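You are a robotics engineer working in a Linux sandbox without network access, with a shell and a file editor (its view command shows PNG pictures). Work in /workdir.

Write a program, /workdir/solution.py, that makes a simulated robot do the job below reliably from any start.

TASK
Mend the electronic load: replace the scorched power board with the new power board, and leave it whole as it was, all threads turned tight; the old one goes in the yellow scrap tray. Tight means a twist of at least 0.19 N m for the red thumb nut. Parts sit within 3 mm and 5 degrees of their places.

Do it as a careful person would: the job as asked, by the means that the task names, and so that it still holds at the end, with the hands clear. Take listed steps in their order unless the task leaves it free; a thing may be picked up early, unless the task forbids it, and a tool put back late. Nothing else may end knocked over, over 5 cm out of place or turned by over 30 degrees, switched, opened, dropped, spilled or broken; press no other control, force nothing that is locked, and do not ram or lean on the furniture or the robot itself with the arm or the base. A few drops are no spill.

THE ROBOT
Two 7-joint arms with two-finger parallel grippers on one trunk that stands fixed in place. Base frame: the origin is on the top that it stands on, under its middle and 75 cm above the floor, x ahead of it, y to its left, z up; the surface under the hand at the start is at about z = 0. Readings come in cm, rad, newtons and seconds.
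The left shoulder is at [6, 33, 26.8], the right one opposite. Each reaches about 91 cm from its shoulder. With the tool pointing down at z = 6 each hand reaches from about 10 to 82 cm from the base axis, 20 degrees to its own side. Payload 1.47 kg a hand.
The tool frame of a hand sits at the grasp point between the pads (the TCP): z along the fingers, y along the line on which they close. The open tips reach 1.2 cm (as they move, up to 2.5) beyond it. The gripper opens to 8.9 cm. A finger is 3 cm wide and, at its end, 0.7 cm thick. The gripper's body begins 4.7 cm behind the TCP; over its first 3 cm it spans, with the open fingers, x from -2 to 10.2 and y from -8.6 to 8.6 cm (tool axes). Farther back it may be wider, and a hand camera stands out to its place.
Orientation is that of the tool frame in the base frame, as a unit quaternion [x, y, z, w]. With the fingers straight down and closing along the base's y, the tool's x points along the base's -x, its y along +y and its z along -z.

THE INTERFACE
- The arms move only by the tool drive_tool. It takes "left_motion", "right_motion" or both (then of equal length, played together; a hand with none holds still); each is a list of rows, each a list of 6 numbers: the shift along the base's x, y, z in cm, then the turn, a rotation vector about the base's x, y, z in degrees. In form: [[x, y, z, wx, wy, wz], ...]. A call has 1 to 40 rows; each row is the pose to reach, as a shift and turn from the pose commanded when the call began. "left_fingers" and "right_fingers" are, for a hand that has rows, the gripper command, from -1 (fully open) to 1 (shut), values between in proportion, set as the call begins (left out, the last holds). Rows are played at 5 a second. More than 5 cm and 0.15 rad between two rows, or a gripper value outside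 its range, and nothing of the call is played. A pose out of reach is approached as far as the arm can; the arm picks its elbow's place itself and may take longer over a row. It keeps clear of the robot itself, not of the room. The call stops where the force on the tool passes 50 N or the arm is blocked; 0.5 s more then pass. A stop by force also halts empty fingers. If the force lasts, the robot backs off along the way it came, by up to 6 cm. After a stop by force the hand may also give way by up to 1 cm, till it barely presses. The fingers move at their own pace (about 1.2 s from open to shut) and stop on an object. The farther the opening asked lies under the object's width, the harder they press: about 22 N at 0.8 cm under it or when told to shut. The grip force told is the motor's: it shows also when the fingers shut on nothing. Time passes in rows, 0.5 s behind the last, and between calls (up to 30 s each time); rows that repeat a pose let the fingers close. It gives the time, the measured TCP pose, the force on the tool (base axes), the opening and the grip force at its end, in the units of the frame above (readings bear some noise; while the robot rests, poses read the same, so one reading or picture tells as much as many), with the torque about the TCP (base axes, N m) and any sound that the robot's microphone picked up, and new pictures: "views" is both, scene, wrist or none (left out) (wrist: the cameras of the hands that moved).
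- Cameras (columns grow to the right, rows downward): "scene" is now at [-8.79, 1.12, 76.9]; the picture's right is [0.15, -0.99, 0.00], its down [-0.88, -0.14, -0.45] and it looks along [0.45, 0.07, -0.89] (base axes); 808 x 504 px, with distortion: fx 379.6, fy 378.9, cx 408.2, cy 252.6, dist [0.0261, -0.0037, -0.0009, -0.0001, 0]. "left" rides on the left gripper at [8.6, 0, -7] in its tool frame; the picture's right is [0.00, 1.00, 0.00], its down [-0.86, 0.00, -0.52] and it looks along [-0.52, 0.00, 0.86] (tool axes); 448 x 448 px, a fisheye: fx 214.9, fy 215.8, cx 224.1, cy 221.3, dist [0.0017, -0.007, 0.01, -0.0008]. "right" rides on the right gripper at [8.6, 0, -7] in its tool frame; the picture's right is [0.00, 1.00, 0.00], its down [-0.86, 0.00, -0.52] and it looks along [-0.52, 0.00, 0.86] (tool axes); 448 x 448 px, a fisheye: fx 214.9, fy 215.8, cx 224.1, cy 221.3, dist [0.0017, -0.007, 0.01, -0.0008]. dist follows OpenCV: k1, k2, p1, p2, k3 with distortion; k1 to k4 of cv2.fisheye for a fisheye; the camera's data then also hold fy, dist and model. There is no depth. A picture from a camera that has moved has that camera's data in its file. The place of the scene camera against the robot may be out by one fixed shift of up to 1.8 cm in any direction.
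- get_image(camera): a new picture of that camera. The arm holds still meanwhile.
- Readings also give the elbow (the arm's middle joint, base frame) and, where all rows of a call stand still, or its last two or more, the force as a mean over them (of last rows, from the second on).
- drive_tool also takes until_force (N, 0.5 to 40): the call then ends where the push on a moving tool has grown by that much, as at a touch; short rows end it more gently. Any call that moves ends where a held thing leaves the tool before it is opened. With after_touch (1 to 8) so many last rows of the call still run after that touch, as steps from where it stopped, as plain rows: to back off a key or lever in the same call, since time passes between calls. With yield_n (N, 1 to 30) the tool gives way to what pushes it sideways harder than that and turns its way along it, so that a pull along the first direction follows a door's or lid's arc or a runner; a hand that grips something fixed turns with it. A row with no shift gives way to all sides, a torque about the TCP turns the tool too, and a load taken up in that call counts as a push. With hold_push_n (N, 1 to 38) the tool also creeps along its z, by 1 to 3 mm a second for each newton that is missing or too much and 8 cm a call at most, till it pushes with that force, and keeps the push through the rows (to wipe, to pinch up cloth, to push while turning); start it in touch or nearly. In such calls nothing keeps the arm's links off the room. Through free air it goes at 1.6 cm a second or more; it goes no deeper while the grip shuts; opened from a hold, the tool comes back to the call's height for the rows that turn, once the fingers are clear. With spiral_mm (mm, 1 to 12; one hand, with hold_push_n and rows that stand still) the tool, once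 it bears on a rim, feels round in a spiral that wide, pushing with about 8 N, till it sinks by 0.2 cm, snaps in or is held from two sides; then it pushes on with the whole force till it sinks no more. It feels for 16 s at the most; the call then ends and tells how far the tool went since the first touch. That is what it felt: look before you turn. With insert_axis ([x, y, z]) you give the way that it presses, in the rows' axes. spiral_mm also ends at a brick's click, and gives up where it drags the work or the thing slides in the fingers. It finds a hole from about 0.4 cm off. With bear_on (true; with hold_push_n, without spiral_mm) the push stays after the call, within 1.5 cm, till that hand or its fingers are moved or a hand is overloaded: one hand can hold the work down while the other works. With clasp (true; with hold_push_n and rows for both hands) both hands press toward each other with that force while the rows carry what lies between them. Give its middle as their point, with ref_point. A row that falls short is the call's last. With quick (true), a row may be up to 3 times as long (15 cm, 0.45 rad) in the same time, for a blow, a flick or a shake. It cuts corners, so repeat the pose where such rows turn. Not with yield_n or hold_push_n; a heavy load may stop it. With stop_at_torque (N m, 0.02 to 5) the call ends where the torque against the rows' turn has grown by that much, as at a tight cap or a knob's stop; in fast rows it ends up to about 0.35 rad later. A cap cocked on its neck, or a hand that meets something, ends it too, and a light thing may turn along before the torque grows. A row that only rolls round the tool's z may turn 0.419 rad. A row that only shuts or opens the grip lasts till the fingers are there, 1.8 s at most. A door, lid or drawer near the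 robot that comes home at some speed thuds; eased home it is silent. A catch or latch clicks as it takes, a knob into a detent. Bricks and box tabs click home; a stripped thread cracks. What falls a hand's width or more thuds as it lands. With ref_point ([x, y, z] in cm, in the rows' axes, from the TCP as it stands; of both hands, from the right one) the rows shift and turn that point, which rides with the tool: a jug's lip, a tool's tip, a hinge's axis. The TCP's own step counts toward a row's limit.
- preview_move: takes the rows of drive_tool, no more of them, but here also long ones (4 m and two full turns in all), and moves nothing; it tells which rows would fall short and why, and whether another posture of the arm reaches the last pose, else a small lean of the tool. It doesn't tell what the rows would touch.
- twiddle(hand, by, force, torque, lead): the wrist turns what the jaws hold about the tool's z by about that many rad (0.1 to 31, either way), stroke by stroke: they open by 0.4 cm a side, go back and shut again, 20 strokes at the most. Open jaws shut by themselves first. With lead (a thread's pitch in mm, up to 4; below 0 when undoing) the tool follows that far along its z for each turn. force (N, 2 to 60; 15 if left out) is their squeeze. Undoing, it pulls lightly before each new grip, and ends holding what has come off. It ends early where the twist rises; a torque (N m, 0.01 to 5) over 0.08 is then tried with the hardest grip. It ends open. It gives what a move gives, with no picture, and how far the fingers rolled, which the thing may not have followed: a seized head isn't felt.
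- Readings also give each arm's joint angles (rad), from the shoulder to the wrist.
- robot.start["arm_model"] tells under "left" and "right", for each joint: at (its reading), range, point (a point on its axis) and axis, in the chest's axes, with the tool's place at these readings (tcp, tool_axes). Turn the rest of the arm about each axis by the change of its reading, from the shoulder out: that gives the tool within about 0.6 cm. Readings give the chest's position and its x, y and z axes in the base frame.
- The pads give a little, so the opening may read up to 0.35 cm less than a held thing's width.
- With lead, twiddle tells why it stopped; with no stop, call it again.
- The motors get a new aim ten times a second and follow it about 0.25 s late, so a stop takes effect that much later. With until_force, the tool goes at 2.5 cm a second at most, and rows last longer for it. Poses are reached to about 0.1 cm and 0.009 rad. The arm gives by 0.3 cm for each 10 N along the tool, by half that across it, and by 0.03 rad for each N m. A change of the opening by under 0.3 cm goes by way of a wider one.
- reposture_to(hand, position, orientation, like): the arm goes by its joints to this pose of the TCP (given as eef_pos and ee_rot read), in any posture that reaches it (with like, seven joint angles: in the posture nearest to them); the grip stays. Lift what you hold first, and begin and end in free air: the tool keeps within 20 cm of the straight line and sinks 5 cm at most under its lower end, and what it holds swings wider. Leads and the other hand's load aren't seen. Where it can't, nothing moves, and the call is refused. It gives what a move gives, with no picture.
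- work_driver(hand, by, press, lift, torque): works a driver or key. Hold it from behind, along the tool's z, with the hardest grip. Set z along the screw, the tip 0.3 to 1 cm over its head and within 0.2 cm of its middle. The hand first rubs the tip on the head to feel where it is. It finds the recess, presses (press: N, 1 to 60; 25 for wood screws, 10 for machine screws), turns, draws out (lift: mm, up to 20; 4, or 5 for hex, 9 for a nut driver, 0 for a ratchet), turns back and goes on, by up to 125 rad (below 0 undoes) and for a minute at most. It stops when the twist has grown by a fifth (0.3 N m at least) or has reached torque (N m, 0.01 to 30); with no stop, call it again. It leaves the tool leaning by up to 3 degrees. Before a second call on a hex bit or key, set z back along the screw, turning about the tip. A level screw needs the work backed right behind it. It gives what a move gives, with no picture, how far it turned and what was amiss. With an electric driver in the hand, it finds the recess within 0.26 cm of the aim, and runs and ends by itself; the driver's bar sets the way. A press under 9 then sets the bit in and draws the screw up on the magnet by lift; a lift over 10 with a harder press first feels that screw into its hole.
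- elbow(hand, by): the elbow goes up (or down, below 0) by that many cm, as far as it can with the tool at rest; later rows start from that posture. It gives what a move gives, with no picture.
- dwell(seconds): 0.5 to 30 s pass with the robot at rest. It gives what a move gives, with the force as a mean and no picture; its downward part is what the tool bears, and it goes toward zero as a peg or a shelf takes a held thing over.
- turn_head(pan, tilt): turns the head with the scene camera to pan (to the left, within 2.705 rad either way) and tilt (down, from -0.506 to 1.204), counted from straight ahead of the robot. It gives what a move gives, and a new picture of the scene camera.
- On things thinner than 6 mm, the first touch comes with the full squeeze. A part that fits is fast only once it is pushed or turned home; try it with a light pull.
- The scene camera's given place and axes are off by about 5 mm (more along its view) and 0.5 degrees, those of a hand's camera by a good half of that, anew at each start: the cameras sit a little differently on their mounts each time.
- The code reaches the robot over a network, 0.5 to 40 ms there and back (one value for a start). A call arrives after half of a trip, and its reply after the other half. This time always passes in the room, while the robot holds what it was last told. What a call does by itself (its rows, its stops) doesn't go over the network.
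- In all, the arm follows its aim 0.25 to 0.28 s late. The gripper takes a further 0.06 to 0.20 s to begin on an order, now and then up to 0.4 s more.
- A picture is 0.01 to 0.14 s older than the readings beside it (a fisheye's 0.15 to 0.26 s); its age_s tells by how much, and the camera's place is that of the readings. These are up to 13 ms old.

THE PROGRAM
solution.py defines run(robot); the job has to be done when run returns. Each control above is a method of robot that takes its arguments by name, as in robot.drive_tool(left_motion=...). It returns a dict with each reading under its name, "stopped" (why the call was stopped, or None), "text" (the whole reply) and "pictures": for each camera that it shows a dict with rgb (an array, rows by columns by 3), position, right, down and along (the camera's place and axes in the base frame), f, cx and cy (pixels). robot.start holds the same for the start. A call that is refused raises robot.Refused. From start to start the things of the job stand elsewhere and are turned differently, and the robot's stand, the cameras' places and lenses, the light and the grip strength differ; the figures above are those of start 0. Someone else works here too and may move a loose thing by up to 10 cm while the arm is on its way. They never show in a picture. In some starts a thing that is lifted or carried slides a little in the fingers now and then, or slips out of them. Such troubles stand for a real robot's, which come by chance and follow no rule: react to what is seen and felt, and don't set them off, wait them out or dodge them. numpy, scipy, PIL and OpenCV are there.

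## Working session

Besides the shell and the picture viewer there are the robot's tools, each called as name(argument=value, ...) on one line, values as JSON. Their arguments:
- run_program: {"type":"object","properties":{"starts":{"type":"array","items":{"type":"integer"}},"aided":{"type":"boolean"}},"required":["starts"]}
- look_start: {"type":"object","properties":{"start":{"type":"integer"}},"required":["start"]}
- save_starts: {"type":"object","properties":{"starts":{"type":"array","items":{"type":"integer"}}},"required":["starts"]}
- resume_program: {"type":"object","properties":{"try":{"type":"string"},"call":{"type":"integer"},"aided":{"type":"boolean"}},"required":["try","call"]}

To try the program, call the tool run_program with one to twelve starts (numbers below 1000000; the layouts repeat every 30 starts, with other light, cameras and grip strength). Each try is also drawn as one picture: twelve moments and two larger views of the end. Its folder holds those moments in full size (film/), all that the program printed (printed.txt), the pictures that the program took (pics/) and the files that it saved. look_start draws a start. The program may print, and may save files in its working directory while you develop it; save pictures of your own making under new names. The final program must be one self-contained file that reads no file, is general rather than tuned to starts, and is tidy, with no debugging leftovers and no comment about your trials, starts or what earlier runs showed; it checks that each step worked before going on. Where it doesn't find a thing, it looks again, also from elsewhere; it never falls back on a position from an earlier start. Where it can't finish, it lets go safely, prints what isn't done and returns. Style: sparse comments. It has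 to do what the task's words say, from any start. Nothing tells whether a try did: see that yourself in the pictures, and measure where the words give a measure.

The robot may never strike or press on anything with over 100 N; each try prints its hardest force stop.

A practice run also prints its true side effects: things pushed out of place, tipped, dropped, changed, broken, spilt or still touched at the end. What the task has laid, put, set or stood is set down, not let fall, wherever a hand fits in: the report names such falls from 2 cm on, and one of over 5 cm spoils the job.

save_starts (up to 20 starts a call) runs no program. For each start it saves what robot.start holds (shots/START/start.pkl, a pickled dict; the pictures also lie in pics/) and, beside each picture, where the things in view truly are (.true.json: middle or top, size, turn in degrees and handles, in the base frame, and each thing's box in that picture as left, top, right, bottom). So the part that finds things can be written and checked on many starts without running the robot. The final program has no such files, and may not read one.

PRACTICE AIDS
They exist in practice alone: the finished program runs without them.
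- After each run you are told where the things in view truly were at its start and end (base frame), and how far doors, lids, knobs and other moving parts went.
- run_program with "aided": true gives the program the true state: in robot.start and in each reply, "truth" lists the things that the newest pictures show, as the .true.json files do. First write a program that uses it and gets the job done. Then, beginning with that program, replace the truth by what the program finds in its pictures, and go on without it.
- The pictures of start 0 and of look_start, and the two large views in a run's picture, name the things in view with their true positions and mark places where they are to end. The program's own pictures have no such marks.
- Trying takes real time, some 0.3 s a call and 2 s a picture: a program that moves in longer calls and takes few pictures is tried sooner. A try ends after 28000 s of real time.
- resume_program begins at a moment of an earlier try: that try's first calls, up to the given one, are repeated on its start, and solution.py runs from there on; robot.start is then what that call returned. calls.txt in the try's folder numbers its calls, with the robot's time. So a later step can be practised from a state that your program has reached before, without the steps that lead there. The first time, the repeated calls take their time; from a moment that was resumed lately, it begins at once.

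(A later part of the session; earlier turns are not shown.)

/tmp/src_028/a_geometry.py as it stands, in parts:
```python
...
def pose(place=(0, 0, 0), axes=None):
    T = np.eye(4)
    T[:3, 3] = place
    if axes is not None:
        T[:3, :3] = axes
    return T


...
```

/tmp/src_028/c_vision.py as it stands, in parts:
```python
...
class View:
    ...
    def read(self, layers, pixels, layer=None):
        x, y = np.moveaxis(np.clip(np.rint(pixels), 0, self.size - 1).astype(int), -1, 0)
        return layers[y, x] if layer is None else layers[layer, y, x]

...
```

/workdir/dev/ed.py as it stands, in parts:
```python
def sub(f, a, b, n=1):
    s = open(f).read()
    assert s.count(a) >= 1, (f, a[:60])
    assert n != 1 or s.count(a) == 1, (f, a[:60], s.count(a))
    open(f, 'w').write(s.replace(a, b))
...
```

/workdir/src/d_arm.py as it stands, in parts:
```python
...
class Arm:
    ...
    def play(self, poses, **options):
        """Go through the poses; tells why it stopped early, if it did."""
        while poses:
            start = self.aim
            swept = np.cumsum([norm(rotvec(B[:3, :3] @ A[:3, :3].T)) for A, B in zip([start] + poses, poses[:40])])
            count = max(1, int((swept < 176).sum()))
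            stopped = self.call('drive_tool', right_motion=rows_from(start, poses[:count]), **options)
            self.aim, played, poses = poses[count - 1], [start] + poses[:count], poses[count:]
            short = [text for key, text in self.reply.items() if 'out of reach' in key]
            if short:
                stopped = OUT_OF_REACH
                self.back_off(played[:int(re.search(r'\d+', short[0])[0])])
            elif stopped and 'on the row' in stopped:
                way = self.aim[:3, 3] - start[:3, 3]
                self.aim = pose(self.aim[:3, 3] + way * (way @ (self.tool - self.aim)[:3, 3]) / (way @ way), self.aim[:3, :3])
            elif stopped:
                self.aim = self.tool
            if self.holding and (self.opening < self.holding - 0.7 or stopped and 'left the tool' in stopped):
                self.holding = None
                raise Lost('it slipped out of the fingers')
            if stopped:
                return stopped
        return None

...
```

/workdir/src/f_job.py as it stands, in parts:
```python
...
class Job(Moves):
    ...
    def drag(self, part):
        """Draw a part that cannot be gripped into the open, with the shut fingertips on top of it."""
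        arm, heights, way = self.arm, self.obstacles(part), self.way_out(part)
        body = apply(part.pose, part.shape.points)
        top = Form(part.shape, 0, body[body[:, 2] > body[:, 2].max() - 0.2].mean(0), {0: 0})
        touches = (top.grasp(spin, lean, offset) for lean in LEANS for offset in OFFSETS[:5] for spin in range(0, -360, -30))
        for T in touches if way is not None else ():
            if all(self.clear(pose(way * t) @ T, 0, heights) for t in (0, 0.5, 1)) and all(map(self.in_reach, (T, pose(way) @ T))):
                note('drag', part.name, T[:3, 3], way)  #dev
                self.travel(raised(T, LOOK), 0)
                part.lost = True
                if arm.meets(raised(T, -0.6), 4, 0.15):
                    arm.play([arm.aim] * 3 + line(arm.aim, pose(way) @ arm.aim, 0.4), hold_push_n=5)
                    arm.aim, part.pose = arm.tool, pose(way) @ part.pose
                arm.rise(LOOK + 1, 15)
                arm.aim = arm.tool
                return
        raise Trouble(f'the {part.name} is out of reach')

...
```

```bash
cd /workdir; grep -v " go \[" runs/028_start125/notes.txt | sed -n '/STEP fit the new board/,/STEP fit the heat sink/p' | cut -c1-220; echo; for s in 122 146 148; do echo == $s; grep -v " go \[" runs/028_start$s/notes.txt | grep -B4 -A10 "slipped" | cut -c1-220; done
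```

```text
 275   27  400.4 STEP fit the new board
 279   27  400.4 grasp new board [180   0   0   0]
 280   27  400.4 travel 0 19 top 12.7
 282   28  405.2 spot new board [1.03] [19.39 23.84 -0.  ] -148.9 0.13
 288   28  410.8 travel 0 35 top 13.4
 289   28  412.7 TROUBLE new board it slipped out of the fingers
 291   28  416.4 hunt new board
 295   28  416.4 travel 0 5 top 16.0
 301   29  419.1 travel 2 30 top 18.0
 303   30  426.1 fallen new board [(0.83, 0, 19.9, 24.1, -0.0), (0.83, 0, 19.9, 24.1, -0.0), (0.83, 0, 19.9, 24.1, -0.0), (0.83, 0, 19.9, 24.1, -0.0), (0.83, 0, 19.9, 24.1, -0.0), (0.83, 0, 19.9, 24.1, -0.0)]
 314   30  426.1 grasp new board [-90  -8   0   0]
 315   30  426.1 travel 0 18 top 16.0
 317   31  443.5 spot new board [0.95] [19.82 24.1   0.  ] -149.8 0.07
 323   31  449.1 travel 0 27 top 13.5
 325   32  455.4 hold new board [0.2  0.39] [-0.04  0.01  0.22] [-0.02 -8.42  0.15]
 325   32  455.4 spot load [0.83] [36.07 19.01  0.  ] 0.0 0.09
 327   32  457.6 lower new board True 0.72 [-0.45 -0.14]
 330   33  459.6 hold new board [0.18 0.35] [-0.    0.01  0.16] [-0.02 -7.61  0.14]
 330   33  459.6 spot load [0.83] [36.06 19.01 -0.  ] 0.1 0.07
 332   33  461.9 lower new board True 0.73 [ 0.32 -0.11]
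 335   33  465.2 lower new board True 0.75 [ 0.72 -0.05]
 338   33  468.2 lower new board True 0.75 [-0.54 -0.51]
 341   33  471.2 lower new board True 0.76 [0.16 0.29]
 344   34  473.2 hold new board [0.21 0.26] [-0.15  0.01  0.21] [ 0.   -0.18  0.04]
 344   34  473.2 spot load [0.79] [36.09 19.04 -0.  ] 0.2 0.06
 346   34  476.1 lower new board True 0.4 [-0.93 -0.96]
 349   34  479.1 lower new board True 0.6 [-0.85 -0.43]
 352   34  482.1 lower new board True 0.69 [ 0.11 -0.34]
 355   34  485.1 lower new board True 0.79 [1.61 0.6 ]
 358   35  487.1 hold new board [0.26 0.53] [0.23 0.01 0.15] [-0.05  1.04  0.05]
 358   35  487.1 spot load [0.8] [36.08 19.01  0.  ] 0.1 0.02
 360   35  490.4 lower new board True 0.27 [-1.44  0.68]
 363   35  493.9 lower new board True 0.55 [-0.14  1.79]
 366   35  496.9 lower new board True 0.65 [-0.05 -2.14]
 369   35  501.0 lower new board True 0.27 [-1.49  1.36]
 372   36  503.2 hold new board [0.54 0.56] [-0.06  0.02  0.07] [-0.06 -0.2   0.08]
 372   36  503.2 spot load [0.83] [36.06 19.02 -0.  ] 0.0 0.02
 374   36  505.9 lower new board True 0.58 [1.74 0.16]
 377   36  507.0 travel 0 27 top 13.7
 379   37  513.5 hold new board [0.61 0.62] [-0.01  0.02  0.02] [-0.06 -0.33  0.07]
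 379   37  513.5 vacant 679 0.060382916053019146
 381   37  517.9 lower new board True 0.25 [-0.33  0.12]
 385   38  521.9 spot new board [0.97] [17.04 -5.08 -0.  ] 0.1 0.09
 385   38  521.9 TROUBLE new board the new board does not go onto its place
 387   38  524.9 hunt new board
 389   38  524.9 travel 0 10 top 16.0
 393   39  528.7 travel 0 13 top 16.0
 395   40  532.3 fallen new board [(0.86, 0, 17.0, -5.1, 0.1), (0.86, 0, 17.0, -5.1, 0.1), (0.86, 0, 17.0, -5.1, 0.1), (0.86, 0, 17.0, -5.1, 0.1), (0.86, 0, 17.0, -5.1, 0.1), (0.86, 0, 17.0, -5.1, 0.1)]
 397   40  532.3 grasp new board [0 0 0 0]
 398   40  532.3 travel 0 15 top 16.0
 400   41  549.2 spot new board [1.03] [17.07 -5.08 -0.  ] 0.0 0.05
 406   41  554.8 travel 0 28 top 13.3
 408   42  561.3 hold new board [0.72 0.83] [-0.1   0.01  0.11] [-0.03 -1.17 -0.02]
 408   42  561.3 spot load [0.82] [36.14 19.02  0.  ] -0.2 0.11
 410   42  564.9 lower new board True 0.03 [0.12 0.08]
 414   43  569.1 spot load [0.95] [36.13 19.    0.  ] -0.4 0.08
 414   43  569.1 seat new board 0.89 [-0.06  0.02  0.1 ] [ 0.05 -0.18 -0.29]
 414   43  569.1 STEP fit the heat sink

== 122
 318   32  453.3 grasp heat sink [0 0 0 0]
 319   32  453.3 travel 0 13 top 10.7
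 321   33  457.6 spot heat sink [0.63] [25.09  2.97  0.  ] -46.9 0.21
 327   33  463.7 travel 0 21 top 13.7
 328   33  465.9 TROUBLE heat sink it slipped out of the fingers
 330   33  469.3 hunt heat sink
 332   33  469.3 travel 0 4 top 16.0
 336   34  471.9 travel 0 13 top 16.0
 338   35  475.5 fallen heat sink [(0.69, 0, 25.8, 3.5, -0.3), (0.69, 0, 25.8, 3.5, -0.3), (0.69, 0, 25.8, 3.5, -0.3), (0.69, 0, 25.8, 3.5, -0.3), (0.69, 0, 25.8, 3.5, -0.3), (0.69, 0, 25.8, 3.5, -0.3)]
 340   35  475.5 grasp heat sink [0 0 0 0]
 341   35  475.5 travel 0 16 top 16.0
 343   36  488.9 spot heat sink [0.53 0.62 0.56 0.34 0.31 0.29 0.19] [25.79  3.69  0.  ] 137.7 0.18
 349   36  495.5 travel 0 34 top 13.7
 352   37  503.8 hold heat sink [0.62 0.62] [ 0.02 -0.   -0.03] [0.   0.37 0.16]
 352   37  503.8 spot load [0.89] [36.06 18.98  0.  ] -0.6 0.1
== 146
 237   21  353.8 grasp heat sink [0 0 0 0]
 238   21  353.8 travel 0 14 top 12.7
 242   22  360.0 spot load [0.99] [36.07 18.99  0.  ] -0.6 0.04
 248   22  367.9 travel 0 16 top 13.7
 249   22  372.4 TROUBLE heat sink it slipped out of the fingers
 251   22  375.9 hunt heat sink
 253   22  375.9 travel 0 5 top 16.0
 258   23  378.6 travel 2 30 top 18.0
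 260   24  385.6 fallen heat sink [(0.84, 0, 26.9, 19.5, -0.2), (0.84, 0, 26.9, 19.5, -0.2), (0.84, 0, 26.9, 19.5, -0.2), (0.84, 0, 26.9, 19.5, -0.2), (0.84, 0, 26.9, 19.5, -0.2), (0.84, 0, 26.9, 19.5, -0.2)]
 261   24  385.6 grasp heat sink [0 0 0 0]
 262   24  385.6 travel 0 15 top 16.0
 264   25  399.4 spot heat sink [0.65] [26.93 19.64  0.  ] 1.7 0.21
 270   25  405.2 travel 0 7 top 9.1
 272   26  407.7 hold heat sink [0.57 0.61] [ 0.09  0.01 -0.06] [ 0.02 -0.42  0.  ]
 272   26  407.7 vacant 809 0.0
== 148
 258   21  373.3 STEP take off the heat sink
 259   21  373.3 grasp heat sink [0 0 0 0]
 260   21  373.3 travel 0 15 top 12.7
 264   22  379.8 spot load [0.97] [25.9  18.91  0.  ] -0.4 0.06
 268   22  387.3 TROUBLE heat sink it slipped out of the fingers
 270   22  390.8 hunt heat sink
 272   22  390.8 travel 0 4 top 16.0
 276   23  393.3 travel 0 13 top 16.0
 278   24  396.9 fallen heat sink [(0.71, 0, 27.3, 18.9, 5.3), (0.71, 0, 27.3, 18.9, 5.2), (0.71, 0, 27.3, 18.9, 5.2), (0.71, 0, 27.3, 18.9, 5.2), (0.71, 0, 27.3, 18.9, 5.2), (0.71, 0, 27.3, 18.9, 5.2)]
 279   24  396.9 grasp heat sink [-90   0   0   0]
 280   24  396.9 travel 0 4 top 16.0
 282   25  407.6 spot heat sink [0.85] [27.25 18.9   5.25] -0.3 0.05
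 288   25  415.7 travel 0 17 top 14.0
 290   26  420.2 hold heat sink [0.73 0.68] [-0.07  0.    0.2 ] [-0.01 -1.28  0.01]
 290   26  420.2 vacant 222 0.0945945945945946
```

```bash
cd /workdir; for d in runs/028_start*; do echo $d; grep "twists" $d/notes.txt | cut -c1-250; done; grep -v " go \[" runs/028_start133/notes.txt | grep -B8 -A8 "another grip" | cut -c1-220
```

```text
runs/028_start122
 501   51  730.6 twists [0.16 0.15 0.04 0.17 0.12 0.23 0.28 0.26 0.35] 25.8
 577   54  843.1 twists [0.08 0.17 0.22 0.19 0.12 0.07 0.17 0.27 0.3  0.35] 26.0
runs/028_start125
 567   57  785.5 twists [0.12 0.2  0.25 0.29 0.25 0.24 0.16 0.16 0.08 0.03 0.21 0.25 0.24] 24.4
 579   57  797.8 twists [0.12 0.2  0.25 0.29 0.25 0.24 0.16 0.16 0.08 0.03 0.21 0.25 0.24 0.23 0.22 0.27 0.3  0.28] 24.1
 654   60  905.3 twists [0.05 0.13 0.19 0.19 0.19 0.08 0.07 0.04 0.23 0.3  0.29] 24.1
runs/028_start126
 450   44  647.4 twists [0.14 0.11 0.08 0.14 0.15 0.13 0.24 0.24 0.39] 27.8
 531   47  762.8 twists [0.14 0.17 0.17 0.25 0.11 0.21 0.26 0.11 0.11 0.14 0.28 0.33 0.34] 27.9
runs/028_start133
 462   46  679.9 twists [0.22 0.23 0.25 0.41] 27.5
 566   54  821.6 twists [0.22 0.3  0.36] 27.7
runs/028_start138
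 451   45  652.6 twists [0.18 0.12 0.09 0.12 0.19 0.26 0.26 0.33] 28.0
 526   48  764.9 twists [0.06 0.16 0.12 0.16 0.26 0.28 0.37] 27.9
runs/028_start139
 459   45  662.6 twists [0.08 0.11 0.18 0.2  0.23 0.26 0.28 0.3 ] 28.5
 538   48  777.3 twists [0.05 0.1  0.06 0.14 0.19 0.28 0.1  0.18 0.15 0.15 0.12 0.27 0.3 ] 28.0
 552   48  791.1 twists [0.05 0.1  0.06 0.14 0.19 0.28 0.1  0.18 0.15 0.15 0.12 0.27 0.3  0.17 0.15 0.09 0.07 0.18 0.29 0.34] 27.6
runs/028_start141
 475   47  705.8 twists [0.15 0.13 0.04 0.14 0.19 0.25 0.28 0.32] 28.1
 548   50  814.2 twists [0.13 0.2  0.25 0.28 0.34] 27.8
runs/028_start144
 476   47  689.9 twists [0.05 0.13 0.15 0.24 0.27 0.31] 19.7
 556   50  802.4 twists [0.14 0.18 0.1  0.05 0.19 0.2  0.2  0.24 0.28 0.23 0.22 0.15 0.15] 20.2
 576   50  822.0 twists [0.14 0.18 0.1  0.05 0.19 0.2  0.2  0.24 0.28 0.23 0.22 0.15 0.15 0.25 0.17 0.22 0.18 0.09 0.13 0.06 0.03 0.26 0.28 0.2  0.15 0.16] 20.5
 596   50  841.5 twists [0.14 0.18 0.1  0.05 0.19 0.2  0.2  0.24 0.28 0.23 0.22 0.15 0.15 0.25 0.17 0.22 0.18 0.09 0.13 0.06 0.03 0.26 0.28 0.2  0.15 0.16 0.1  0.21 0.24 0.22 0.22 0.15 0.12 0.03 0.18 0.27 0.23 0.14 0.04] 19.7
runs/028_start145
 457   46  668.6 twists [-0.01  0.   -0.05 -0.03 -0.03  0.04 -0.02  0.06  0.05  0.03  0.    0.03  0.04] 26.2
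 474   46  686.0 twists [-0.01  0.   -0.05 -0.03 -0.03  0.04 -0.02  0.06  0.05  0.03  0.    0.03  0.04  0.16  0.16  0.09  0.13  0.07  0.26  0.25  0.26  0.29  0.36] 26.7
 547   49  798.8 twists [0.15 0.15 0.25 0.35 0.36] 27.3
runs/028_start146
 566   57  856.1 twists [0.15 0.12 0.05 0.14 0.2  0.27 0.26 0.31] 27.3
 643   60  965.9 twists [ 0.01  0.02  0.06  0.    0.04 -0.01 -0.02  0.    0.06 -0.05  0.04  0.04  0.06] 28.0
 657   60  979.4 twists [ 0.01  0.02  0.06  0.    0.04 -0.01 -0.02  0.    0.06 -0.05  0.04  0.04  0.06  0.17  0.14  0.03  0.19  0.19  0.29  0.35] 28.5
runs/028_start148
 481   47  688.7 twists [0.14 0.17 0.27 0.32 0.38] 27.4
 556   50  804.7 twists [0.31 0.29 0.32] 27.5
runs/028_start149
 489   48  723.9 twists [0.11 0.18 0.18 0.19 0.26 0.25 0.2  0.16 0.1  0.21 0.31 0.36] 26.8
 564   51  835.6 twists [ 0.11 -0.02  0.22  0.28  0.24  0.18  0.36  0.43] 26.9
 485   49  699.2 travel 0 21 top 14.4
 487   50  704.3 hold left nut [0.74 0.8 ] [0.05 0.02 0.03] [-0.    2.5   0.01]
 487   50  704.3 spot load [0.87] [35.93 18.91  0.  ] -0.6 0.23
 490   50  705.5 travel 0 21 top 14.4
 492   51  710.7 hold left nut [0.52 0.66] [0.03 0.02 0.14] [0.   2.84 0.01]
 492   51  710.7 vacant 261 0.05747126436781609
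 494   51  715.7 lower left nut True -0.02 [-0.27  0.98]
 498   52  719.6 spot left nut [1.03] [25.94 10.09 -0.  ] 1.1 0.11
 498   52  719.6 TROUBLE left nut the left nut needs another grip
 500   52  721.8 arc left nut [   0.   -262.04   25.96]
 501   52  721.8 grasp left nut [320   0   0   0]
 502   52  721.8 travel 0 7 top 9.5
 506   53  726.0 spot left nut [1.] [25.99 10.05 -0.  ] 0.4 0.07
 512   53  731.2 travel 0 22 top 14.1
 514   54  736.5 hold left nut [0.7  0.75] [ 0.05  0.01 -0.02] [0.01 2.35 0.01]
 514   54  736.5 spot load [0.88] [35.9  18.93  0.  ] -0.1 0.12
 516   54  739.3 touch 0.72 [ 0.64 -0.54]
```

```bash
cd /workdir; cat > /tmp/e.py <<'EOF'
exec(open('dev/ed.py').read())
sub(D, """            elif stopped:
                self.aim = self.tool
            if self.holding""", """            elif stopped or 'hold_push_n' in options:
                self.aim = self.tool
            if self.holding""")
sub(F, "                    arm.aim, part.pose = arm.tool, pose(way) @ part.pose\n", "                    part.pose = pose(way) @ part.pose\n")
EOF
python3 /tmp/e.py; cat src/a_geometry.py src/b_parts.py
```

```text
"""Mend the electronic load with the right arm. Lengths are in cm, angles in degrees."""
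import copy
import math
import re

import cv2
import numpy as np
from scipy import ndimage
from scipy.optimize import least_squares
from scipy.spatial.transform import Rotation

inv, norm = np.linalg.inv, np.linalg.norm
UP = np.array([0.0, 0.0, 1.0])
DOWN = np.diag([-1.0, 1.0, -1.0])


class Trouble(Exception):
    """A step did not work."""


class Lost(Trouble):
    """The held part has left the fingers."""


class Cramped(Trouble):
    """There is no room for the hand."""


# ---------------------------------------------------------------- geometry

def turn(axis, degrees):
    return Rotation.from_euler(axis, degrees, degrees=True).as_matrix()


def pose(place=(0, 0, 0), axes=None):
    T = np.eye(4)
    T[:3, 3] = place
    if axes is not None:
        T[:3, :3] = axes
    return T


def flat(x, y, z=0.0, yaw=0.0):
    return pose((x, y, z), turn('z', yaw))


def raised(T, by):
    return pose(UP * by) @ T


def twist(v):
    return pose(v[:3], Rotation.from_rotvec(v[3:6]).as_matrix())


def apply(T, points):
    return np.asarray(points, float) @ T[:3, :3].T + T[:3, 3]


def heading(v):
    return math.degrees(math.atan2(v[1], v[0]))


def wrap(degrees, period=360):
    return (degrees + period / 2) % period - period / 2


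def tilt(T):
    return math.degrees(math.acos(np.clip(T[2, 2], -1, 1)))


def rotvec(axes):
    return Rotation.from_matrix(axes).as_rotvec(degrees=True)


def box(x0, x1, y0, y1):
    return np.array([[x0, y0], [x1, y0], [x1, y1], [x0, y1]], float)


def disc(radius, x=0.0, y=0.0, sides=20):
    a = np.arange(sides) * 2 * np.pi / sides
    return np.c_[np.cos(a), np.sin(a)] * radius / math.cos(math.pi / sides) ** 0.5 + [x, y]


class Prism:
    """An upright convex prism. With z0 == z1 it is a mark on a surface that faces up (or down)."""

    def __init__(self, outline, z0, z1, colour=None, outlined=True, facing=1):
        self.outline, self.z0, self.z1 = outline, z0, z1
        self.colour, self.outlined, self.facing = colour, outlined, facing
        self.sides = np.roll(outline, -1, 0) - outline
        self.normals = np.c_[self.sides[:, 1], -self.sides[:, 0], np.zeros(len(outline))]
        self.normals /= norm(self.normals, axis=1)[:, None]
        self.planes = np.vstack([self.normals, UP, -UP])
        self.offsets = np.r_[(self.normals[:, :2] * outline).sum(1), z1, -z0]
        self.corners = np.array([[*p, z] for p in outline for z in (z0, z1)])

    def edges(self, spacing):
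        """Rows of point, tangent and the normals of the two faces that meet there."""
        rows = []
        mark = self.z0 == self.z1
        for a, side, n, before in zip(self.outline, self.sides, self.normals, np.roll(self.normals, 1, 0)):
            count = max(1, round(norm(side) / spacing))
            for t in (np.arange(count) + 0.5) / count:
                for z, face in [(self.z1, UP * self.facing)] if mark else [(self.z1, UP), (self.z0, -UP)]:
                    rows.append([*(a + t * side), z, *side / norm(side), 0, *n, *face])
            count = round((self.z1 - self.z0) / spacing)
            rows += [[*a, self.z0 + (i + 0.5) / count * (self.z1 - self.z0), *UP, *n, *before] for i in range(count)]
        return np.array(rows)

    def hides(self, points, eye, slack=0.04):
        gap = self.offsets - slack - points @ self.planes.T
        rate = (eye - points) @ self.planes.T
        t = gap / np.where(np.abs(rate) < 1e-9, 1e-9, rate)
        enter = np.where(rate <= -1e-9, t, 0).max(1)
        leave = np.where(rate > -1e-9, t, 1).min(1)
        return leave > np.maximum(enter, 0)

    def holds(self, points, margin=0.0):
        return (points @ self.planes.T <= self.offsets + margin).all(-1)

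    def face(self, z, spacing, inset):
        low, high = self.outline.min(0) + inset, self.outline.max(0) - inset
        xs, ys = (np.linspace(a, b, max(2, math.ceil((b - a) / spacing) + 1)) for a, b in zip(low, high))
        points = np.array([[x, y, z] for x in xs for y in ys])
        return points[(points @ self.normals.T <= self.offsets[:-2] - inset + 0.03).all(1)]

    def moved(self, by):
        return Prism(self.outline + by[:2], self.z0 + by[2], self.z1 + by[2], self.colour, self.outlined, self.facing)


COLOURS = ('red', 'yellow', 'green', 'white', 'dark', 'grey', 'metal', 'ribbed')
TONES = {'red': (0, 1, 0), 'yellow': (0, 0, 1), 'white': (1, 0, 0), 'black': (-1, 0, 0)}


class Shape:
    """Prisms with samples along their edges and coloured spots on their faces."""

    def __init__(self, prisms, spacing):
        self.prisms = prisms
        self.solids = [p for p in prisms if p.z1 > p.z0]
        self.corners = np.vstack([p.corners for p in self.solids])
        self.middle = (self.corners.min(0) + self.corners.max(0)) / 2
        self.radius = norm(self.corners - self.middle, axis=1).max()
        drawn = [(p, p.edges(spacing)) for p in prisms if p.outlined]
        self.edges = np.vstack([e for _, e in drawn])
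        self.is_mark = np.concatenate([np.full(len(e), p.z0 == p.z1) for p, e in drawn])
        self.is_foot = np.concatenate([(e[:, 11] < 0) & (p.z1 - p.z0 > 3) for p, e in drawn])
        self.tones = np.vstack([np.tile(TONES.get(p.colour, (0, 0, 0)), (len(e), 1)) for p, e in drawn])
        spots = []
        for i, p in enumerate(prisms):
            if p.colour not in COLOURS:
                continue
            found = [[*q, *UP * p.facing] for q in p.face(p.z1, spacing * 1.5, min(0.4, spacing * 0.7))]
            if p.z1 > p.z0:
                found += [[*q, *-UP] for q in p.face(p.z0, spacing * 1.5, min(0.4, spacing * 0.7))]
            if p.z1 - p.z0 > 0.8:
                found += [[*(a + s / 2), (p.z0 + p.z1) / 2, *n] for a, s, n in zip(p.outline, p.sides, p.normals)]
            spots += [[*q, COLOURS.index(p.colour)] for q in found
                      if not any(o.holds(np.array(q[:3]), 0.12) for o in prisms[i + 1:])]
        self.spots = np.array(spots)
        self.points = np.vstack([p.face(z, 1.0, 0) for p in self.solids for z in (p.z0, p.z1)] + [self.corners])

    def pitched(self, degrees):
        """The shape turned about y, with its middle over the origin and its lowest point at z = 0."""
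        R, new = turn('y', degrees), copy.copy(self)
        T = pose([-(R @ self.middle)[0], 0, -(self.corners @ R[2]).min()], R)
        new.corners, new.middle, new.points = (apply(T, p) for p in (self.corners, self.middle, self.points))
        new.edges = np.hstack([apply(T, self.edges[:, :3])] + [self.edges[:, i:i + 3] @ R.T for i in (3, 6, 9)])
        new.spots = np.c_[apply(T, self.spots[:, :3]), self.spots[:, 3:6] @ R.T, self.spots[:, 6]]
        new.solids = [copy.copy(p) for p in self.solids]
        for p in new.solids:
            p.planes, p.corners = p.planes @ R.T, apply(T, p.corners)
            p.offsets = p.offsets + p.planes @ T[:3, 3]
        return new


# ---------------------------------------------------------------- the things
# The load's frame has x from its front to its back and z up from the table.

STUDS = ((1.4, 5.6), (1.4, -5.6))
STUD_TOP, FRAME_TOP, TRAY_FLOOR = 9.2, 5.03, 0.4
THREAD_PITCH = 0.125
TIGHT, TIGHT_ENOUGH, TIGHTENING_STEPS = 0.27, 0.235, 13


def holes(z, facing=1):
    return [Prism(disc(0.45, 0, y, 10), z, z, facing=facing) for _, y in STUDS]


def walls(x, y, thick, z0, z1):
    sides = (-x, x, y - thick, y), (-x, x, -y, thick - y), (x - thick, x, -y, y), (-x, thick - x, -y, y)
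    return [Prism(box(*side), z0, z1) for side in sides]


def board(plate, connector):
    return [Prism(box(-3.79, 3.79, -2.5, 2.5), 0, 0.13, plate),
            Prism(box(-3.29, -2.05, -1.3, 1.3), 0.13, 1.86, connector),
            Prism(box(0.37, 2.44, 0.31, 1.89), 0.13, 0.56, 'dark'),
            Prism(box(0.37, 2.44, -1.89, -0.31), 0.13, 0.56, 'dark')]


LOAD = [Prism(box(-5.39, 5.39, -7.89, 7.89), 0, 4.54, 'grey'),
        Prism(box(-4.24, 4.24, -2.94, 2.94), 4.6, FRAME_TOP, 'black'),
        *[Prism(disc(0.37, x, y, 12), 4.6, STUD_TOP, outlined=False) for x, y in STUDS]]
TRAY = [Prism(box(-6.2, 6.2, -4.7, 4.7), 0, 2.8, 'yellow')]
SINK = [Prism(box(-2.27, 2.27, -6.78, 6.78), 0, 0.49, 'metal'),
        Prism(box(-2.3, 2.3, -3.07, 3.07), 0.49, 2.6, 'ribbed'), *holes(0.49), *holes(0, -1)]
SPACER = [Prism(disc(0.9, sides=24), 0, 2.4, 'metal'),
          Prism(disc(0.9, sides=24), 2.4, 2.4, 'white'), Prism(disc(0.42, sides=12), 2.4, 2.4, 'black'),
          Prism(disc(0.9, sides=24), 0, 0, 'white', facing=-1), Prism(disc(0.42, sides=12), 0, 0, 'black', facing=-1)]
FAN = [Prism(box(-2.47, 2.47, -6.78, 6.78), 0, 0.28, 'grey'), Prism(box(-2.48, 2.48, -2.48, 2.48), 0.28, 1.78, 'dark'),
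       Prism(disc(2.32, sides=28), 1.78, 1.78, 'black'), Prism(disc(0.82), 1.76, 1.76, 'white'),
       *holes(0.28), *holes(0, -1)]
NUT = [Prism(disc(0.76), 0, 0.83, 'red'), Prism(disc(1.255, sides=28), 0.83, 1.94, 'red'),
       Prism(disc(0.41, sides=10), 1.94, 1.94), Prism(disc(0.41, sides=10), 0, 0, facing=-1)]


def tip_reach(opening):
    return 2.53 - 1.28 * (opening / 8.87) ** 2.9


def fingers(opening):
    tip, half = tip_reach(opening), opening / 2
    steps = ((1.55, half - 0.05, half + 0.85, tip + 0.05), (1.6, half + 0.5, half + 1.5, tip - 1.5),
             (1.7, half + 0.2, half + 2.5, tip - 3.6), (1.7, 1, half + 3.9, tip - 5), (1.7, 1, 7.6 + half / 4, tip - 6.2))
    return [Prism(box(-x, x, *sorted((side * y0, side * y1))), -7, z) for x, y0, y1, z in steps for side in (1, -1)]


PALM = Prism(box(-3, 4.2, -7, 7), -14, -4.6)
HOUSING = [Prism(box(-2.2, 10.4, -3, 3), -9, -4.7), Prism(box(-4, 10.4, -4, 4), -15, -9),
           *[Prism(disc(6), z - 6, z) for z in (-15, -21, -27)]]
WRIST = Prism(disc(13.5), -25, -24.7)


def undersides(prisms):
    """Points on the ends of the hand's prisms that point down."""
    return np.vstack([p.face(p.z1, 0.8 if p.z1 > -2 else 1.5, 0) for p in prisms])


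class Form:
    """One way in which a thing can lie.

    `period` is the turn after which it looks the same, 0 if it is round. `pinch` is where the fingertips go, `widths`
    what they then hold at each spin of the hand, and `tipping` the two leans of the hand that tip it toward upright.
    """

    def __init__(self, shape, period, pinch=None, widths=None, tipping=None, solids=None):
        self.shape, self.period, self.solids = shape, period, solids or shape.solids
        self.pinch, self.widths, self.tipping = np.array(pinch), widths, tipping

    def rests(self):
        return [flat(0, 0, 0, a) for a in np.arange(0, self.period or 1, min(12, 70 / self.shape.radius))]

    def alike(self, T, like):
        """The pose that looks the same as T and is turned most nearly as `like` is."""
        offset = heading((T[:3, :3].T @ like[:3, 0]))
        return T @ flat(0, 0, 0, offset - wrap(offset, self.period) if self.period else offset)

    def apart(self, A, B):
        return norm(apply(A, self.shape.corners) - apply(self.alike(B, A), self.shape.corners), axis=1).max()

    def width(self, spin):
        return self.widths[spin if self.period else 0]

    def in_way(self, tool, opening):
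        points = apply(tool, undersides(fingers(opening)))
        return any(solid.holds(points, 0.1).any() for solid in self.solids)

    def grasp(self, spin, lean, offset=(0, 0)):
        """The tool's pose in the thing's frame; the offset is along the pads and upward."""
        tips = self.pinch + turn('z', spin)[:, 0] * offset[0] + UP * (offset[1] + 1.3 * abs(math.sin(math.radians(lean))))
        return pose(tips, turn('z', spin) @ turn('y', lean) @ DOWN) @ pose(-UP * tip_reach(self.width(spin)))


class Thing:
    """It has the attributes of its present form; the first form is upright. `sure` is the likeness that tells it."""

    def __init__(self, name, forms, sure):
        self.name, self.forms, self.form, self.sure = name, forms, forms[0], sure
        self.pose = None
        self.seated = self.lost = False
        self.doubted = []
        self.round = not self.period

    def __getattr__(self, name):
        return getattr(self.form, name)

    def middle(self):
        return apply(self.pose, self.shape.middle)


class Part(Thing):
    """`rim` is the height that it passes on the way to its seat, `slack` how much wider the fingers open."""

    def __init__(self, name, forms, sure, seat, rim, slack):
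        super().__init__(name, forms, sure)
        self.seat, self.depth, self.slack = pose(seat), rim - seat[2], slack


def make_board(name, plate, connector, sure):
    form = Form(Shape(board(plate, connector), 0.3), 360, (-2.67, 0, 0.66), {0: 2.61, -90: 1.25, 180: 2.61, 90: 1.25})
    return Part(name, [form], sure, (0, 0, 4.6), FRAME_TOP, 1.4)


def plate_form(prisms, tips, width, across):
    return Form(Shape(prisms, 0.35), 180, (0, 0, tips), {0: width, 180: width, -90: across, 90: across})


def sink_forms():
    upright = plate_form(SINK, 1.37, 6.2, 4.6)
    return [upright, Form(upright.shape.pitched(-90), 360, (-0.95, 0, 1.5), {0: 6.2, 180: 6.2}, (-18, 55))]


def make_pair(name, forms, z, slack, sure):
    return [Part(f'{side} {name}', forms, sure, (x, y, z), STUD_TOP, slack) for side, (x, y) in zip(('left', 'right'), STUDS)]


def spacer_forms():
    shape = Shape(SPACER, 0.17)
    lying = shape.pitched(-90)
    lying.spots = np.array([[x, y, 1.8, *UP, COLOURS.index('white')]
                            for x in np.linspace(-0.9, 0.9, 7) for y in (-0.35, -0.12, 0.12, 0.35)])
    return [Form(shape, 0, (0, 0, 0.88), {0: 1.8}),
            Form(lying, 180, (0, 0, 0.3), {0: 1.8, 180: 1.8, 90: 2.4, -90: 2.4}, (-18, 55))]


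def nut_forms():
    shape, across = Shape(NUT, 0.17), {0: 2.55, 180: 2.55}
    return [Form(shape, 0, (0, 0, 0.8), across), Form(shape.pitched(180), 0, (0, 0, 0.3), across, (-15, 55)),
            Form(shape.pitched(-90), 360, (0, 0, 0.4), {**across, 90: 1.94, -90: 1.94}, (-18, 55)),
            Form(shape.pitched(-59), 360, (0, 0, 0.5), across, (-8, 48))]
```

```bash
cd /workdir; cat src/c_vision.py src/e_bench.py; cat dev/build.py
```

```text
# ---------------------------------------------------------------- pictures

OPPONENTS = np.array([[1 / 3, 1 / 3, 1 / 3], [1.2, -1.2, 0], [0.7, 0.7, -1.4]], np.float32)


def ramp(value, zero, one):
    return np.clip((value - zero) / (one - zero), 0, 1)


class View:
    """A picture with its camera, and the solids that are known to stand in the way."""

    def __init__(self, picture, mount=np.eye(4)):
        axes = Rotation.from_matrix(np.transpose([picture['right'], picture['down'], picture['along']]))
        self.told = pose(picture['position'], axes.as_matrix())
        self.camera = self.told @ mount
        self.fisheye = picture['model'] == 'fisheye'
        self.focal, self.centre = np.array([picture['f'], picture['fy']]), np.array([picture['cx'], picture['cy']])
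        self.dist = picture['dist']
        self.blockers = []
        rgb = np.asarray(picture['rgb'], np.float32)
        self.size = np.array(rgb.shape[1::-1])
        self.image = cv2.GaussianBlur(rgb @ OPPONENTS.T, (0, 0), 0.6)
        self.classify(rgb)
        self.responses = None

    def classify(self, rgb):
        """Colours are judged against the blue table, which takes out the light and the colour cast."""
        logs = np.log(cv2.GaussianBlur(rgb, (0, 0), 0.7) + 12)
        light, u, v = logs.mean(2), logs[..., 0] - logs[..., 1], logs[..., 2] - logs[..., 1]
        around = np.array([[x, y, 0] for x in range(0, 50) for y in range(-15, 35)], float)
        pixels = self.project(around)
        samples = np.array([self.read(a, pixels[self.inside(pixels)]) for a in (light, u, v)])
        blue = (samples[0] > 3.8) & (samples[1] < -0.05) & (samples[2] > 0.07)
        if blue.sum() < 20:
            raise Trouble('the table does not show in the picture')
        light, u, v = (a - np.median(sample[blue]) for a, sample in zip((light, u, v), samples))
        plain = ramp(abs(u + v), 0.4, 0.2) * ramp(u - v, 1.1, 0.8)
        self.table = ramp(u - v, 0.26, 0.16) * ramp(abs(u + v), 0.3, 0.15) * ramp(light, -1.2, -0.9)
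        self.pale = plain * ramp(u - v, 0.2, 0.3) * ramp(light, -0.2, 0)
        grey = plain * ramp(u - v, 0.08, 0.22)
        metal = plain * np.maximum(ramp(u - v, 0.05, 0.2), 0.4)
        grain = cv2.medianBlur(np.uint8(255 * ramp(abs(light - cv2.GaussianBlur(light, (0, 0), 3)), 0.03, 0.14)), 11) / 255
        self.colours = np.stack([
            ramp(u + v, 0.35, 0.7) * ramp(u, 0.5, 0.8), ramp(v, -0.5, -0.7) * ramp(u, 0, 0.15) * ramp(u, 0.75, 0.6),
            ramp(u + v, -0.25, -0.45) * ramp(u, 0.25, 0.1), grey * ramp(light, -0.5, -0.1),
            ramp(light, -0.1, -0.4) * ramp(u - v, 0.05, 0.2), grey, metal, plain * grain])

    def project(self, points, camera=None):
        camera = self.camera if camera is None else camera
        q = (points - camera[:3, 3]) @ camera[:3, :3]
        r, k = np.hypot(q[..., 0], q[..., 1]) + 1e-12, self.dist
        if self.fisheye:
            a = np.arctan2(r, q[..., 2])
            s = np.minimum(a * a, 2)
            bent = a * (1 + s * (k[0] + s * (k[1] + s * (k[2] + s * k[3]))))
        else:
            a = np.minimum(r / np.maximum(q[..., 2], 1e-6), 2.5)
            bent = a * (1 + a * a * (k[0] + a * a * k[1]))
        return q[..., :2] * (bent / r)[..., None] * self.focal + self.centre

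    def inside(self, pixels):
        ok = ((pixels > 5) & (pixels < self.size - 6)).all(-1)
        return ok & (norm(pixels - self.centre, axis=-1) < 225) if self.fisheye else ok

    def read(self, layers, pixels, layer=None):
        x, y = np.moveaxis(np.clip(np.rint(pixels), 0, self.size - 1).astype(int), -1, 0)
        return layers[y, x] if layer is None else layers[layer, y, x]

    def unhidden(self, points, blockers):
        free = np.ones(len(points), bool)
        for solids, T in blockers:
            back = inv(T)
            local, eye = apply(back, points), apply(back, self.camera[:3, 3])
            for solid in solids:
                free &= ~solid.hides(local, eye)
        return free

    def seen(self, points, own):
        return self.inside(self.project(points)) & self.unhidden(points, own + self.blockers)

    def silhouette(self, shape, T):
        e = shape.edges
        sight = apply(inv(T), self.camera[:3, 3]) - e[:, :3]
        a, b = (sight * e[:, 6:9]).sum(1), (sight * e[:, 9:]).sum(1)
        grazing = shape.is_foot & (a < 0.25 * norm(sight, axis=1))
        index = np.flatnonzero(np.where(shape.is_mark, b > 0, a * b < 0) & ~grazing)
        return index[self.unhidden(apply(T, e[index, :3]), [(shape.solids, T)])]

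    def facing(self, shape, T):
        spots = shape.spots
        sight = apply(inv(T), self.camera[:3, 3]) - spots[:, :3]
        spots = spots[(sight * spots[:, 3:6]).sum(1) > 0.3 * norm(sight, axis=1)]
        return spots[self.unhidden(apply(T, spots[:, :3]), [(shape.solids, T)])]

    def match(self, shape, T, reach):
        """For the outline in sight: its points, their pixels, outward normals, and the nearest edges' offset and strength."""
        index = self.silhouette(shape, T)
        index = index[self.seen(apply(T, shape.edges[index, :3]), [])]
        if len(index) < 6:
            return None
        e, tones = shape.edges[index], shape.tones[index]
        pixels = self.project(apply(T, e[:, :3]))
        along = self.project(apply(T, e[:, :3] + 0.01 * e[:, 3:6])) - pixels
        along /= norm(along, axis=1)[:, None] + 1e-12
        out = self.project(apply(T, e[:, :3] + 0.01 * (e[:, 6:9] + e[:, 9:] * ~shape.is_mark[index, None]))) - pixels
        normals = along[:, ::-1] * [1, -1]
        normals *= np.sign((normals * out).sum(1))[:, None]
        t = np.arange(-reach - 1, reach + 1.01, 0.5)
        grids = [(pixels + s * along)[:, None] + t[:, None] * normals[:, None] for s in (-1, 0, 1)]
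        profile = np.mean([cv2.remap(self.image, g.astype(np.float32), None, cv2.INTER_CUBIC) for g in grids], 0)
        step = profile[:, :-2] - profile[:, 2:]
        g = np.where(tones.any(1)[:, None], np.maximum((step * tones[:, None]).sum(2), 0), norm(step, axis=2))
        t, left, mid, right = t[2:-2], g[:, :-2], g[:, 1:-1], g[:, 2:]
        merit = np.where((mid >= left) & (mid > right), np.sqrt(mid) * np.exp(-0.5 * (t / (0.6 * reach)) ** 2), 0)
        best = np.arange(len(e)), merit.argmax(1)
        a, b, c, found = left[best], mid[best], right[best], merit[best] > 0
        offsets = t[best[1]] + 0.25 * (a - c) / np.minimum(a - 2 * b + c, -1e-9)
        return e[:, :3], pixels, normals, np.where(found, offsets, 0), np.where(found, b, 0)

    def support(self, shape, T):
        """How much of the outline lies on edges, from 0 to 1."""
        found = self.match(shape, T, 2)
        if found is None:
            return 0.0
        *_, offsets, strength = found
        return (ramp(strength, 2, 7) * ramp(abs(offsets), 1.4, 0.6)).sum() / (len(offsets) + 4)

    def likeness(self, shape, T):
        """How well both outline and colours agree with the picture, from 0 to 1."""
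        spots = self.facing(shape, T)
        spots = spots[self.seen(apply(T, spots[:, :3]), [])]
        if len(spots) < 2:
            return 0.0
        kinds = spots[:, 6].astype(int)
        agree = self.read(self.colours, self.project(apply(T, spots[:, :3])), kinds)
        return self.support(shape, T) * np.mean([agree[kinds == k].mean() for k in set(kinds)]) ** 0.7

    def in_sight(self, shape, T):
        """How much of the outline is not hidden by other things, from 0 to 1."""
        seen = self.seen(apply(T, shape.edges[self.silhouette(shape, T), :3]), [])
        return seen.sum() / max(len(seen), 1)

    def amid_table(self, shape, T):
        """How much of the ground round a shape shows as bare table, from 0 to 1."""
        points, middle = apply(T, shape.edges[::3, :3]) * [1, 1, 0], apply(T, shape.middle) * [1, 1, 0]
        points += 0.9 * (points - middle) / (norm(points - middle, axis=1)[:, None] + 1e-6)
        points = points[self.seen(points, [(shape.solids, T)])]
        return (self.read(self.table, self.project(points)).sum() + 1) / (len(points) + 1)

    def edge_responses(self):
        if self.responses is None:
            gx, gy = (cv2.Sobel(self.image, cv2.CV_32F, *d, scale=1 / 8) for d in ((1, 0), (0, 1)))
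            xx, yy, xy = (gx * gx).sum(2), (gy * gy).sum(2), (gx * gy).sum(2)
            angle, strength = 0.5 * np.arctan2(2 * xy, xx - yy), ramp(np.hypot(xx - yy, 2 * xy) ** 0.5, 2, 10)
            bins = [np.float32(strength * np.cos(angle - k * np.pi / 8) ** 10) for k in range(8)]
            self.responses = np.stack([cv2.GaussianBlur(cv2.dilate(b, np.ones((3, 3))), (0, 0), 1.2) for b in bins])
        return self.responses

    def guesses(self, shape, rests, centre, radius, ground=None, count=6):
        """Likely poses of a shape in one of the given rests, within a radius of a place and where there is ground."""
        step = 2.5 * norm(self.camera[:3, 3] - [*centre[:2], 0]) / self.focal[0]
        ticks = np.arange(-math.ceil(radius / step), math.ceil(radius / step) + 1) * step
        grid = np.array([[x, y, 0] for x in ticks for y in ticks if math.hypot(x, y) <= radius + step / 2])
        grid += [*centre[:2], 0]
        if ground is not None:
            grid[:, 2] = ground[cells(grid)]
            grid = grid[np.isfinite(grid[:, 2])]
        sight = grid + [0, 0, rests[0][2, 3] + shape.middle[2]]
        grid = grid[self.inside(self.project(sight))]
        if not len(grid):
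            return []
        ranked = []
        for rest in rests:
            T = pose(grid.mean(0)) @ rest
            spots = self.facing(shape, T)
            if not len(spots):
                continue
            kinds = spots[:, 6].astype(int)
            colour = 0
            for k in set(kinds):
                some = spots[kinds == k, :3]
                some = some[np.linspace(0, len(some) - 1, min(len(some), 7)).astype(int)]
                colour += self.read(self.colours[k], self.project(grid[:, None] + apply(rest, some))).mean(1)
            colour /= len(set(kinds))
            keep = np.argsort(-colour)[:600]
            keep = keep[colour[keep] > 0.3]
            if not len(keep):
                continue
            e = shape.edges[self.silhouette(shape, pose(grid[keep].mean(0)) @ rest)]
            e = e[np.linspace(0, len(e) - 1, min(len(e), 60)).astype(int)]
            points = grid[keep, None] + apply(rest, e[:, :3])
            pixels = self.project(points)
            along = self.project(points + 0.05 * e[:, 3:6] @ rest[:3, :3].T) - pixels
            bins = np.rint(np.arctan2(along[..., 0], -along[..., 1]) * 8 / np.pi).astype(int) % 8
            merit = (self.read(self.edge_responses(), pixels, bins) * self.inside(pixels)).mean(1) * colour[keep]
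            ranked += [(merit[i], pose(grid[keep[i]]) @ rest) for i in np.argsort(-merit)[:25]]
        chosen, probes = [], shape.corners[::max(1, len(shape.corners) // 12)]
        for _, T in sorted(ranked, key=lambda r: -r[0]):
            if len(chosen) < count and all(abs(apply(T, probes) - apply(C, probes)).max() > 2.5 * step for C in chosen):
                chosen.append(T)
        return chosen


def solve(jacobian, offsets, strength, reach, now, spread):
    """One robust step for parameters that stand at `now` and are expected within `spread` of zero."""
    prior, step = (0.6 / np.asarray(spread)) ** 2, np.zeros(len(now))
    for scale in (2, 1.5, 1, 1, 1):
        w = ramp(strength, 0, 12) ** 2 / (1 + ((jacobian @ step - offsets) / (0.25 * scale * reach ** 0.7)) ** 2)
        step = np.linalg.solve(jacobian.T @ (jacobian * w[:, None]) + np.diag(prior), jacobian.T @ (w * offsets) - prior * now)
    return now + step


def refine(views, shape, T, spread, frame=None, reaches=(5, 3, 2, 2)):
    """Fit a pose to the pictures. `spread` is its freedom (cm, rad) along and about the axes of `frame`."""
    frame = pose(apply(T, shape.middle)) if frame is None else frame
    local, x = inv(frame) @ T, np.zeros(6)
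    for reach in reaches:
        rows = []
        for view in views:
            found = view.match(shape, frame @ twist(x) @ local, reach)
            if found is not None:
                points, pixels, normals, offsets, strength = found
                moved = [view.project(apply(frame @ twist(x + d) @ local, points)) for d in np.eye(6) * 1e-5]
                rows.append(np.c_[((np.array(moved) - pixels) * normals).sum(2).T / 1e-5, offsets, strength])
        if not rows:
            break
        rows = np.vstack(rows)
        x = solve(rows[:, :6], rows[:, 6], rows[:, 7], reach, x, spread)
    return frame @ twist(x) @ local


def calibrate(views, shape, poses):
    """The error of the hand camera's mount and the shape's one true pose, from its apparent pose in each view."""
    marks = [view.match(shape, T, 2) for view, T in zip(views, poses)]

    def misfit(x):
        T, mount = flat(*(poses[0][:2, 3] + x[6:8]), 0, heading(poses[0][:, 0]) + x[8]), twist(x[:6])
        return np.concatenate([((view.project(apply(T, points), view.told @ mount) - pixels) * normals).sum(1) - offsets
                               for view, (points, pixels, normals, offsets, _) in zip(views, marks)])

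    weights = ramp(np.concatenate([m[4] for m in marks]), 0, 12)
    usual = np.repeat([0.5, 0.006], 3)
    x = least_squares(lambda x: np.r_[misfit(x) * weights, x[:6] / usual], np.zeros(9), loss='soft_l1', f_scale=0.5).x
    return twist(x[:6]), flat(*(poses[0][:2, 3] + x[6:8]), 0, heading(poses[0][:, 0]) + x[8])


ON_TABLE = (1.5, 1.5, 1e-4, 1e-5, 1e-5, 0.2)
ANY_HEIGHT = (1.5, 1.5, 1.5, 1e-5, 1e-5, 0.2)
ON_LEDGE = (1.5, 1.5, 0.01, 1e-5, 1e-5, 0.3)
ANYHOW = (2, 2, 2, 0.3, 0.3, 0.3)
ON_SEAT = (0.05, 0.05, 0.1, 0.01, 0.01, 0.01)
HELD_FAST = (0.01, 0.01, 0.01, 0.001, 0.001, 0.001)
HELD_LOOSE = (0.5, 0.01, 0.5, 0.002, 0.3, 0.003)


# ---------------------------------------------------------------- the bench

CELL, CORNER, CELLS = 0.25, np.array([-20.0, -50.0]), (440, 480)
CLUTTER, TALL = 5.2, 30.0


def cells(points):
    index = np.rint((np.asarray(points)[..., :2] - CORNER) / CELL).astype(int)
    return tuple(np.moveaxis(np.clip(index, 0, np.array(CELLS) - 1), -1, 0))


def footprint(points):
    mask = np.zeros(CELLS, np.uint8)
    cv2.fillConvexPoly(mask, cv2.convexHull(np.int32(np.transpose(cells(points)[::-1]))), 1)
    return mask > 0


def grown(heights, by):
    size = 2 * round(by / CELL) + 1
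    return cv2.dilate(heights, cv2.getStructuringElement(cv2.MORPH_ELLIPSE, (size, size)))


class Bench:
    """What the head sees of the table: where it is bare, and how high the other things on it may be."""

    def __init__(self, view, things, limbs):
        self.grid = np.dstack([*(np.indices(CELLS) * CELL + CORNER[:, None, None]), np.zeros(CELLS)])
        known, robot = np.zeros((2, *view.table.shape), np.uint8)
        for thing in things:
            for solid in thing.solids:
                hull = cv2.convexHull(np.int32(view.project(apply(thing.pose, solid.corners))))
                cv2.fillConvexPoly(known, hull, 1)
        known = cv2.dilate(known, np.ones((9, 9)))
        for point in np.vstack([np.linspace(a, b, 30) for a, b in limbs]):
            depth = (point - view.camera[:3, 3]) @ view.camera[:3, 2]
            if depth > 10:
                cv2.circle(robot, np.int32(view.project(point)).tolist(), int(9 * view.focal[0] / depth), 1, -1)
        pixels = view.project(self.grid)
        bare = (view.read(view.table, pixels) > 0.5) & view.inside(pixels)
        other = np.uint8(~bare & (view.read(known, pixels) == 0))
        other = cv2.morphologyEx(other, cv2.MORPH_OPEN, np.ones((5, 5)))
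        other = cv2.morphologyEx(other, cv2.MORPH_CLOSE, np.ones((9, 9)))
        for foot in (a for a, _ in limbs if a[2] == 0):
            other |= norm(self.grid - foot, axis=2) < 9
        self.bare = (other == 0) & (view.read(known, pixels) == 0)
        self.fixed = np.float32(other) * CLUTTER

        # Large pale sheets are leaflets, which stand and lean back.
        pale = np.uint8((view.read(view.pale, pixels) > 0.5) & view.inside(pixels) & (view.read(known | robot, pixels) == 0))
        count, labels, stats, _ = cv2.connectedComponentsWithStats(cv2.morphologyEx(pale, cv2.MORPH_OPEN, np.ones((3, 3))))
        for label in range(1, count):
            if stats[label, cv2.CC_STAT_AREA] * CELL ** 2 > 120:
                sheet = footprint(self.grid[labels == label])
                inward = cv2.distanceTransform(np.uint8(sheet), cv2.DIST_L2, 5) * CELL
                self.fixed = np.maximum(self.fixed, np.float32(sheet) * np.minimum(TALL, 4 * inward + 3))
                self.bare &= ~sheet

    def heights(self, things, clutter=True):
        heights = self.fixed * np.float32(clutter)
        for thing in things:
            for solid in thing.solids:
                corners = apply(thing.pose, solid.corners)
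                np.maximum(heights, corners[:, 2].max(), out=heights, where=footprint(corners))
        return heights


def sunk(heights, points):
    """How far the points would have to rise to be clear."""
    return (heights[cells(points)] - points[..., 2]).max(-1)
import sys, glob, re
dev = len(sys.argv) > 1 and sys.argv[1] == 'dev'
text = ''.join(open(f).read() for f in sorted(glob.glob('/workdir/src/*.py')))
if dev: text += open('/workdir/dev/rec.py').read() + ''.join(open('/workdir/dev/' + f).read() for f in sys.argv[2:])
else: text = ''.join(l for l in text.splitlines(True) if not l.rstrip().endswith('#dev'))
open('/workdir/solution.py', 'w').write(text)
compile(text, 'solution.py', 'exec'); print(len(text.splitlines()), 'lines')
```

```bash
cd /workdir; python3 dev/build.py dev; timeout 500 python3 dev/mock.py 016_start47 2>&1 | tail -3; rm -rf /tmp/src_029; cp -r src /tmp/src_029
```

```text
1785 lines
The load is mended.
016_start47 clock 745 calls 494 cpu 4
```

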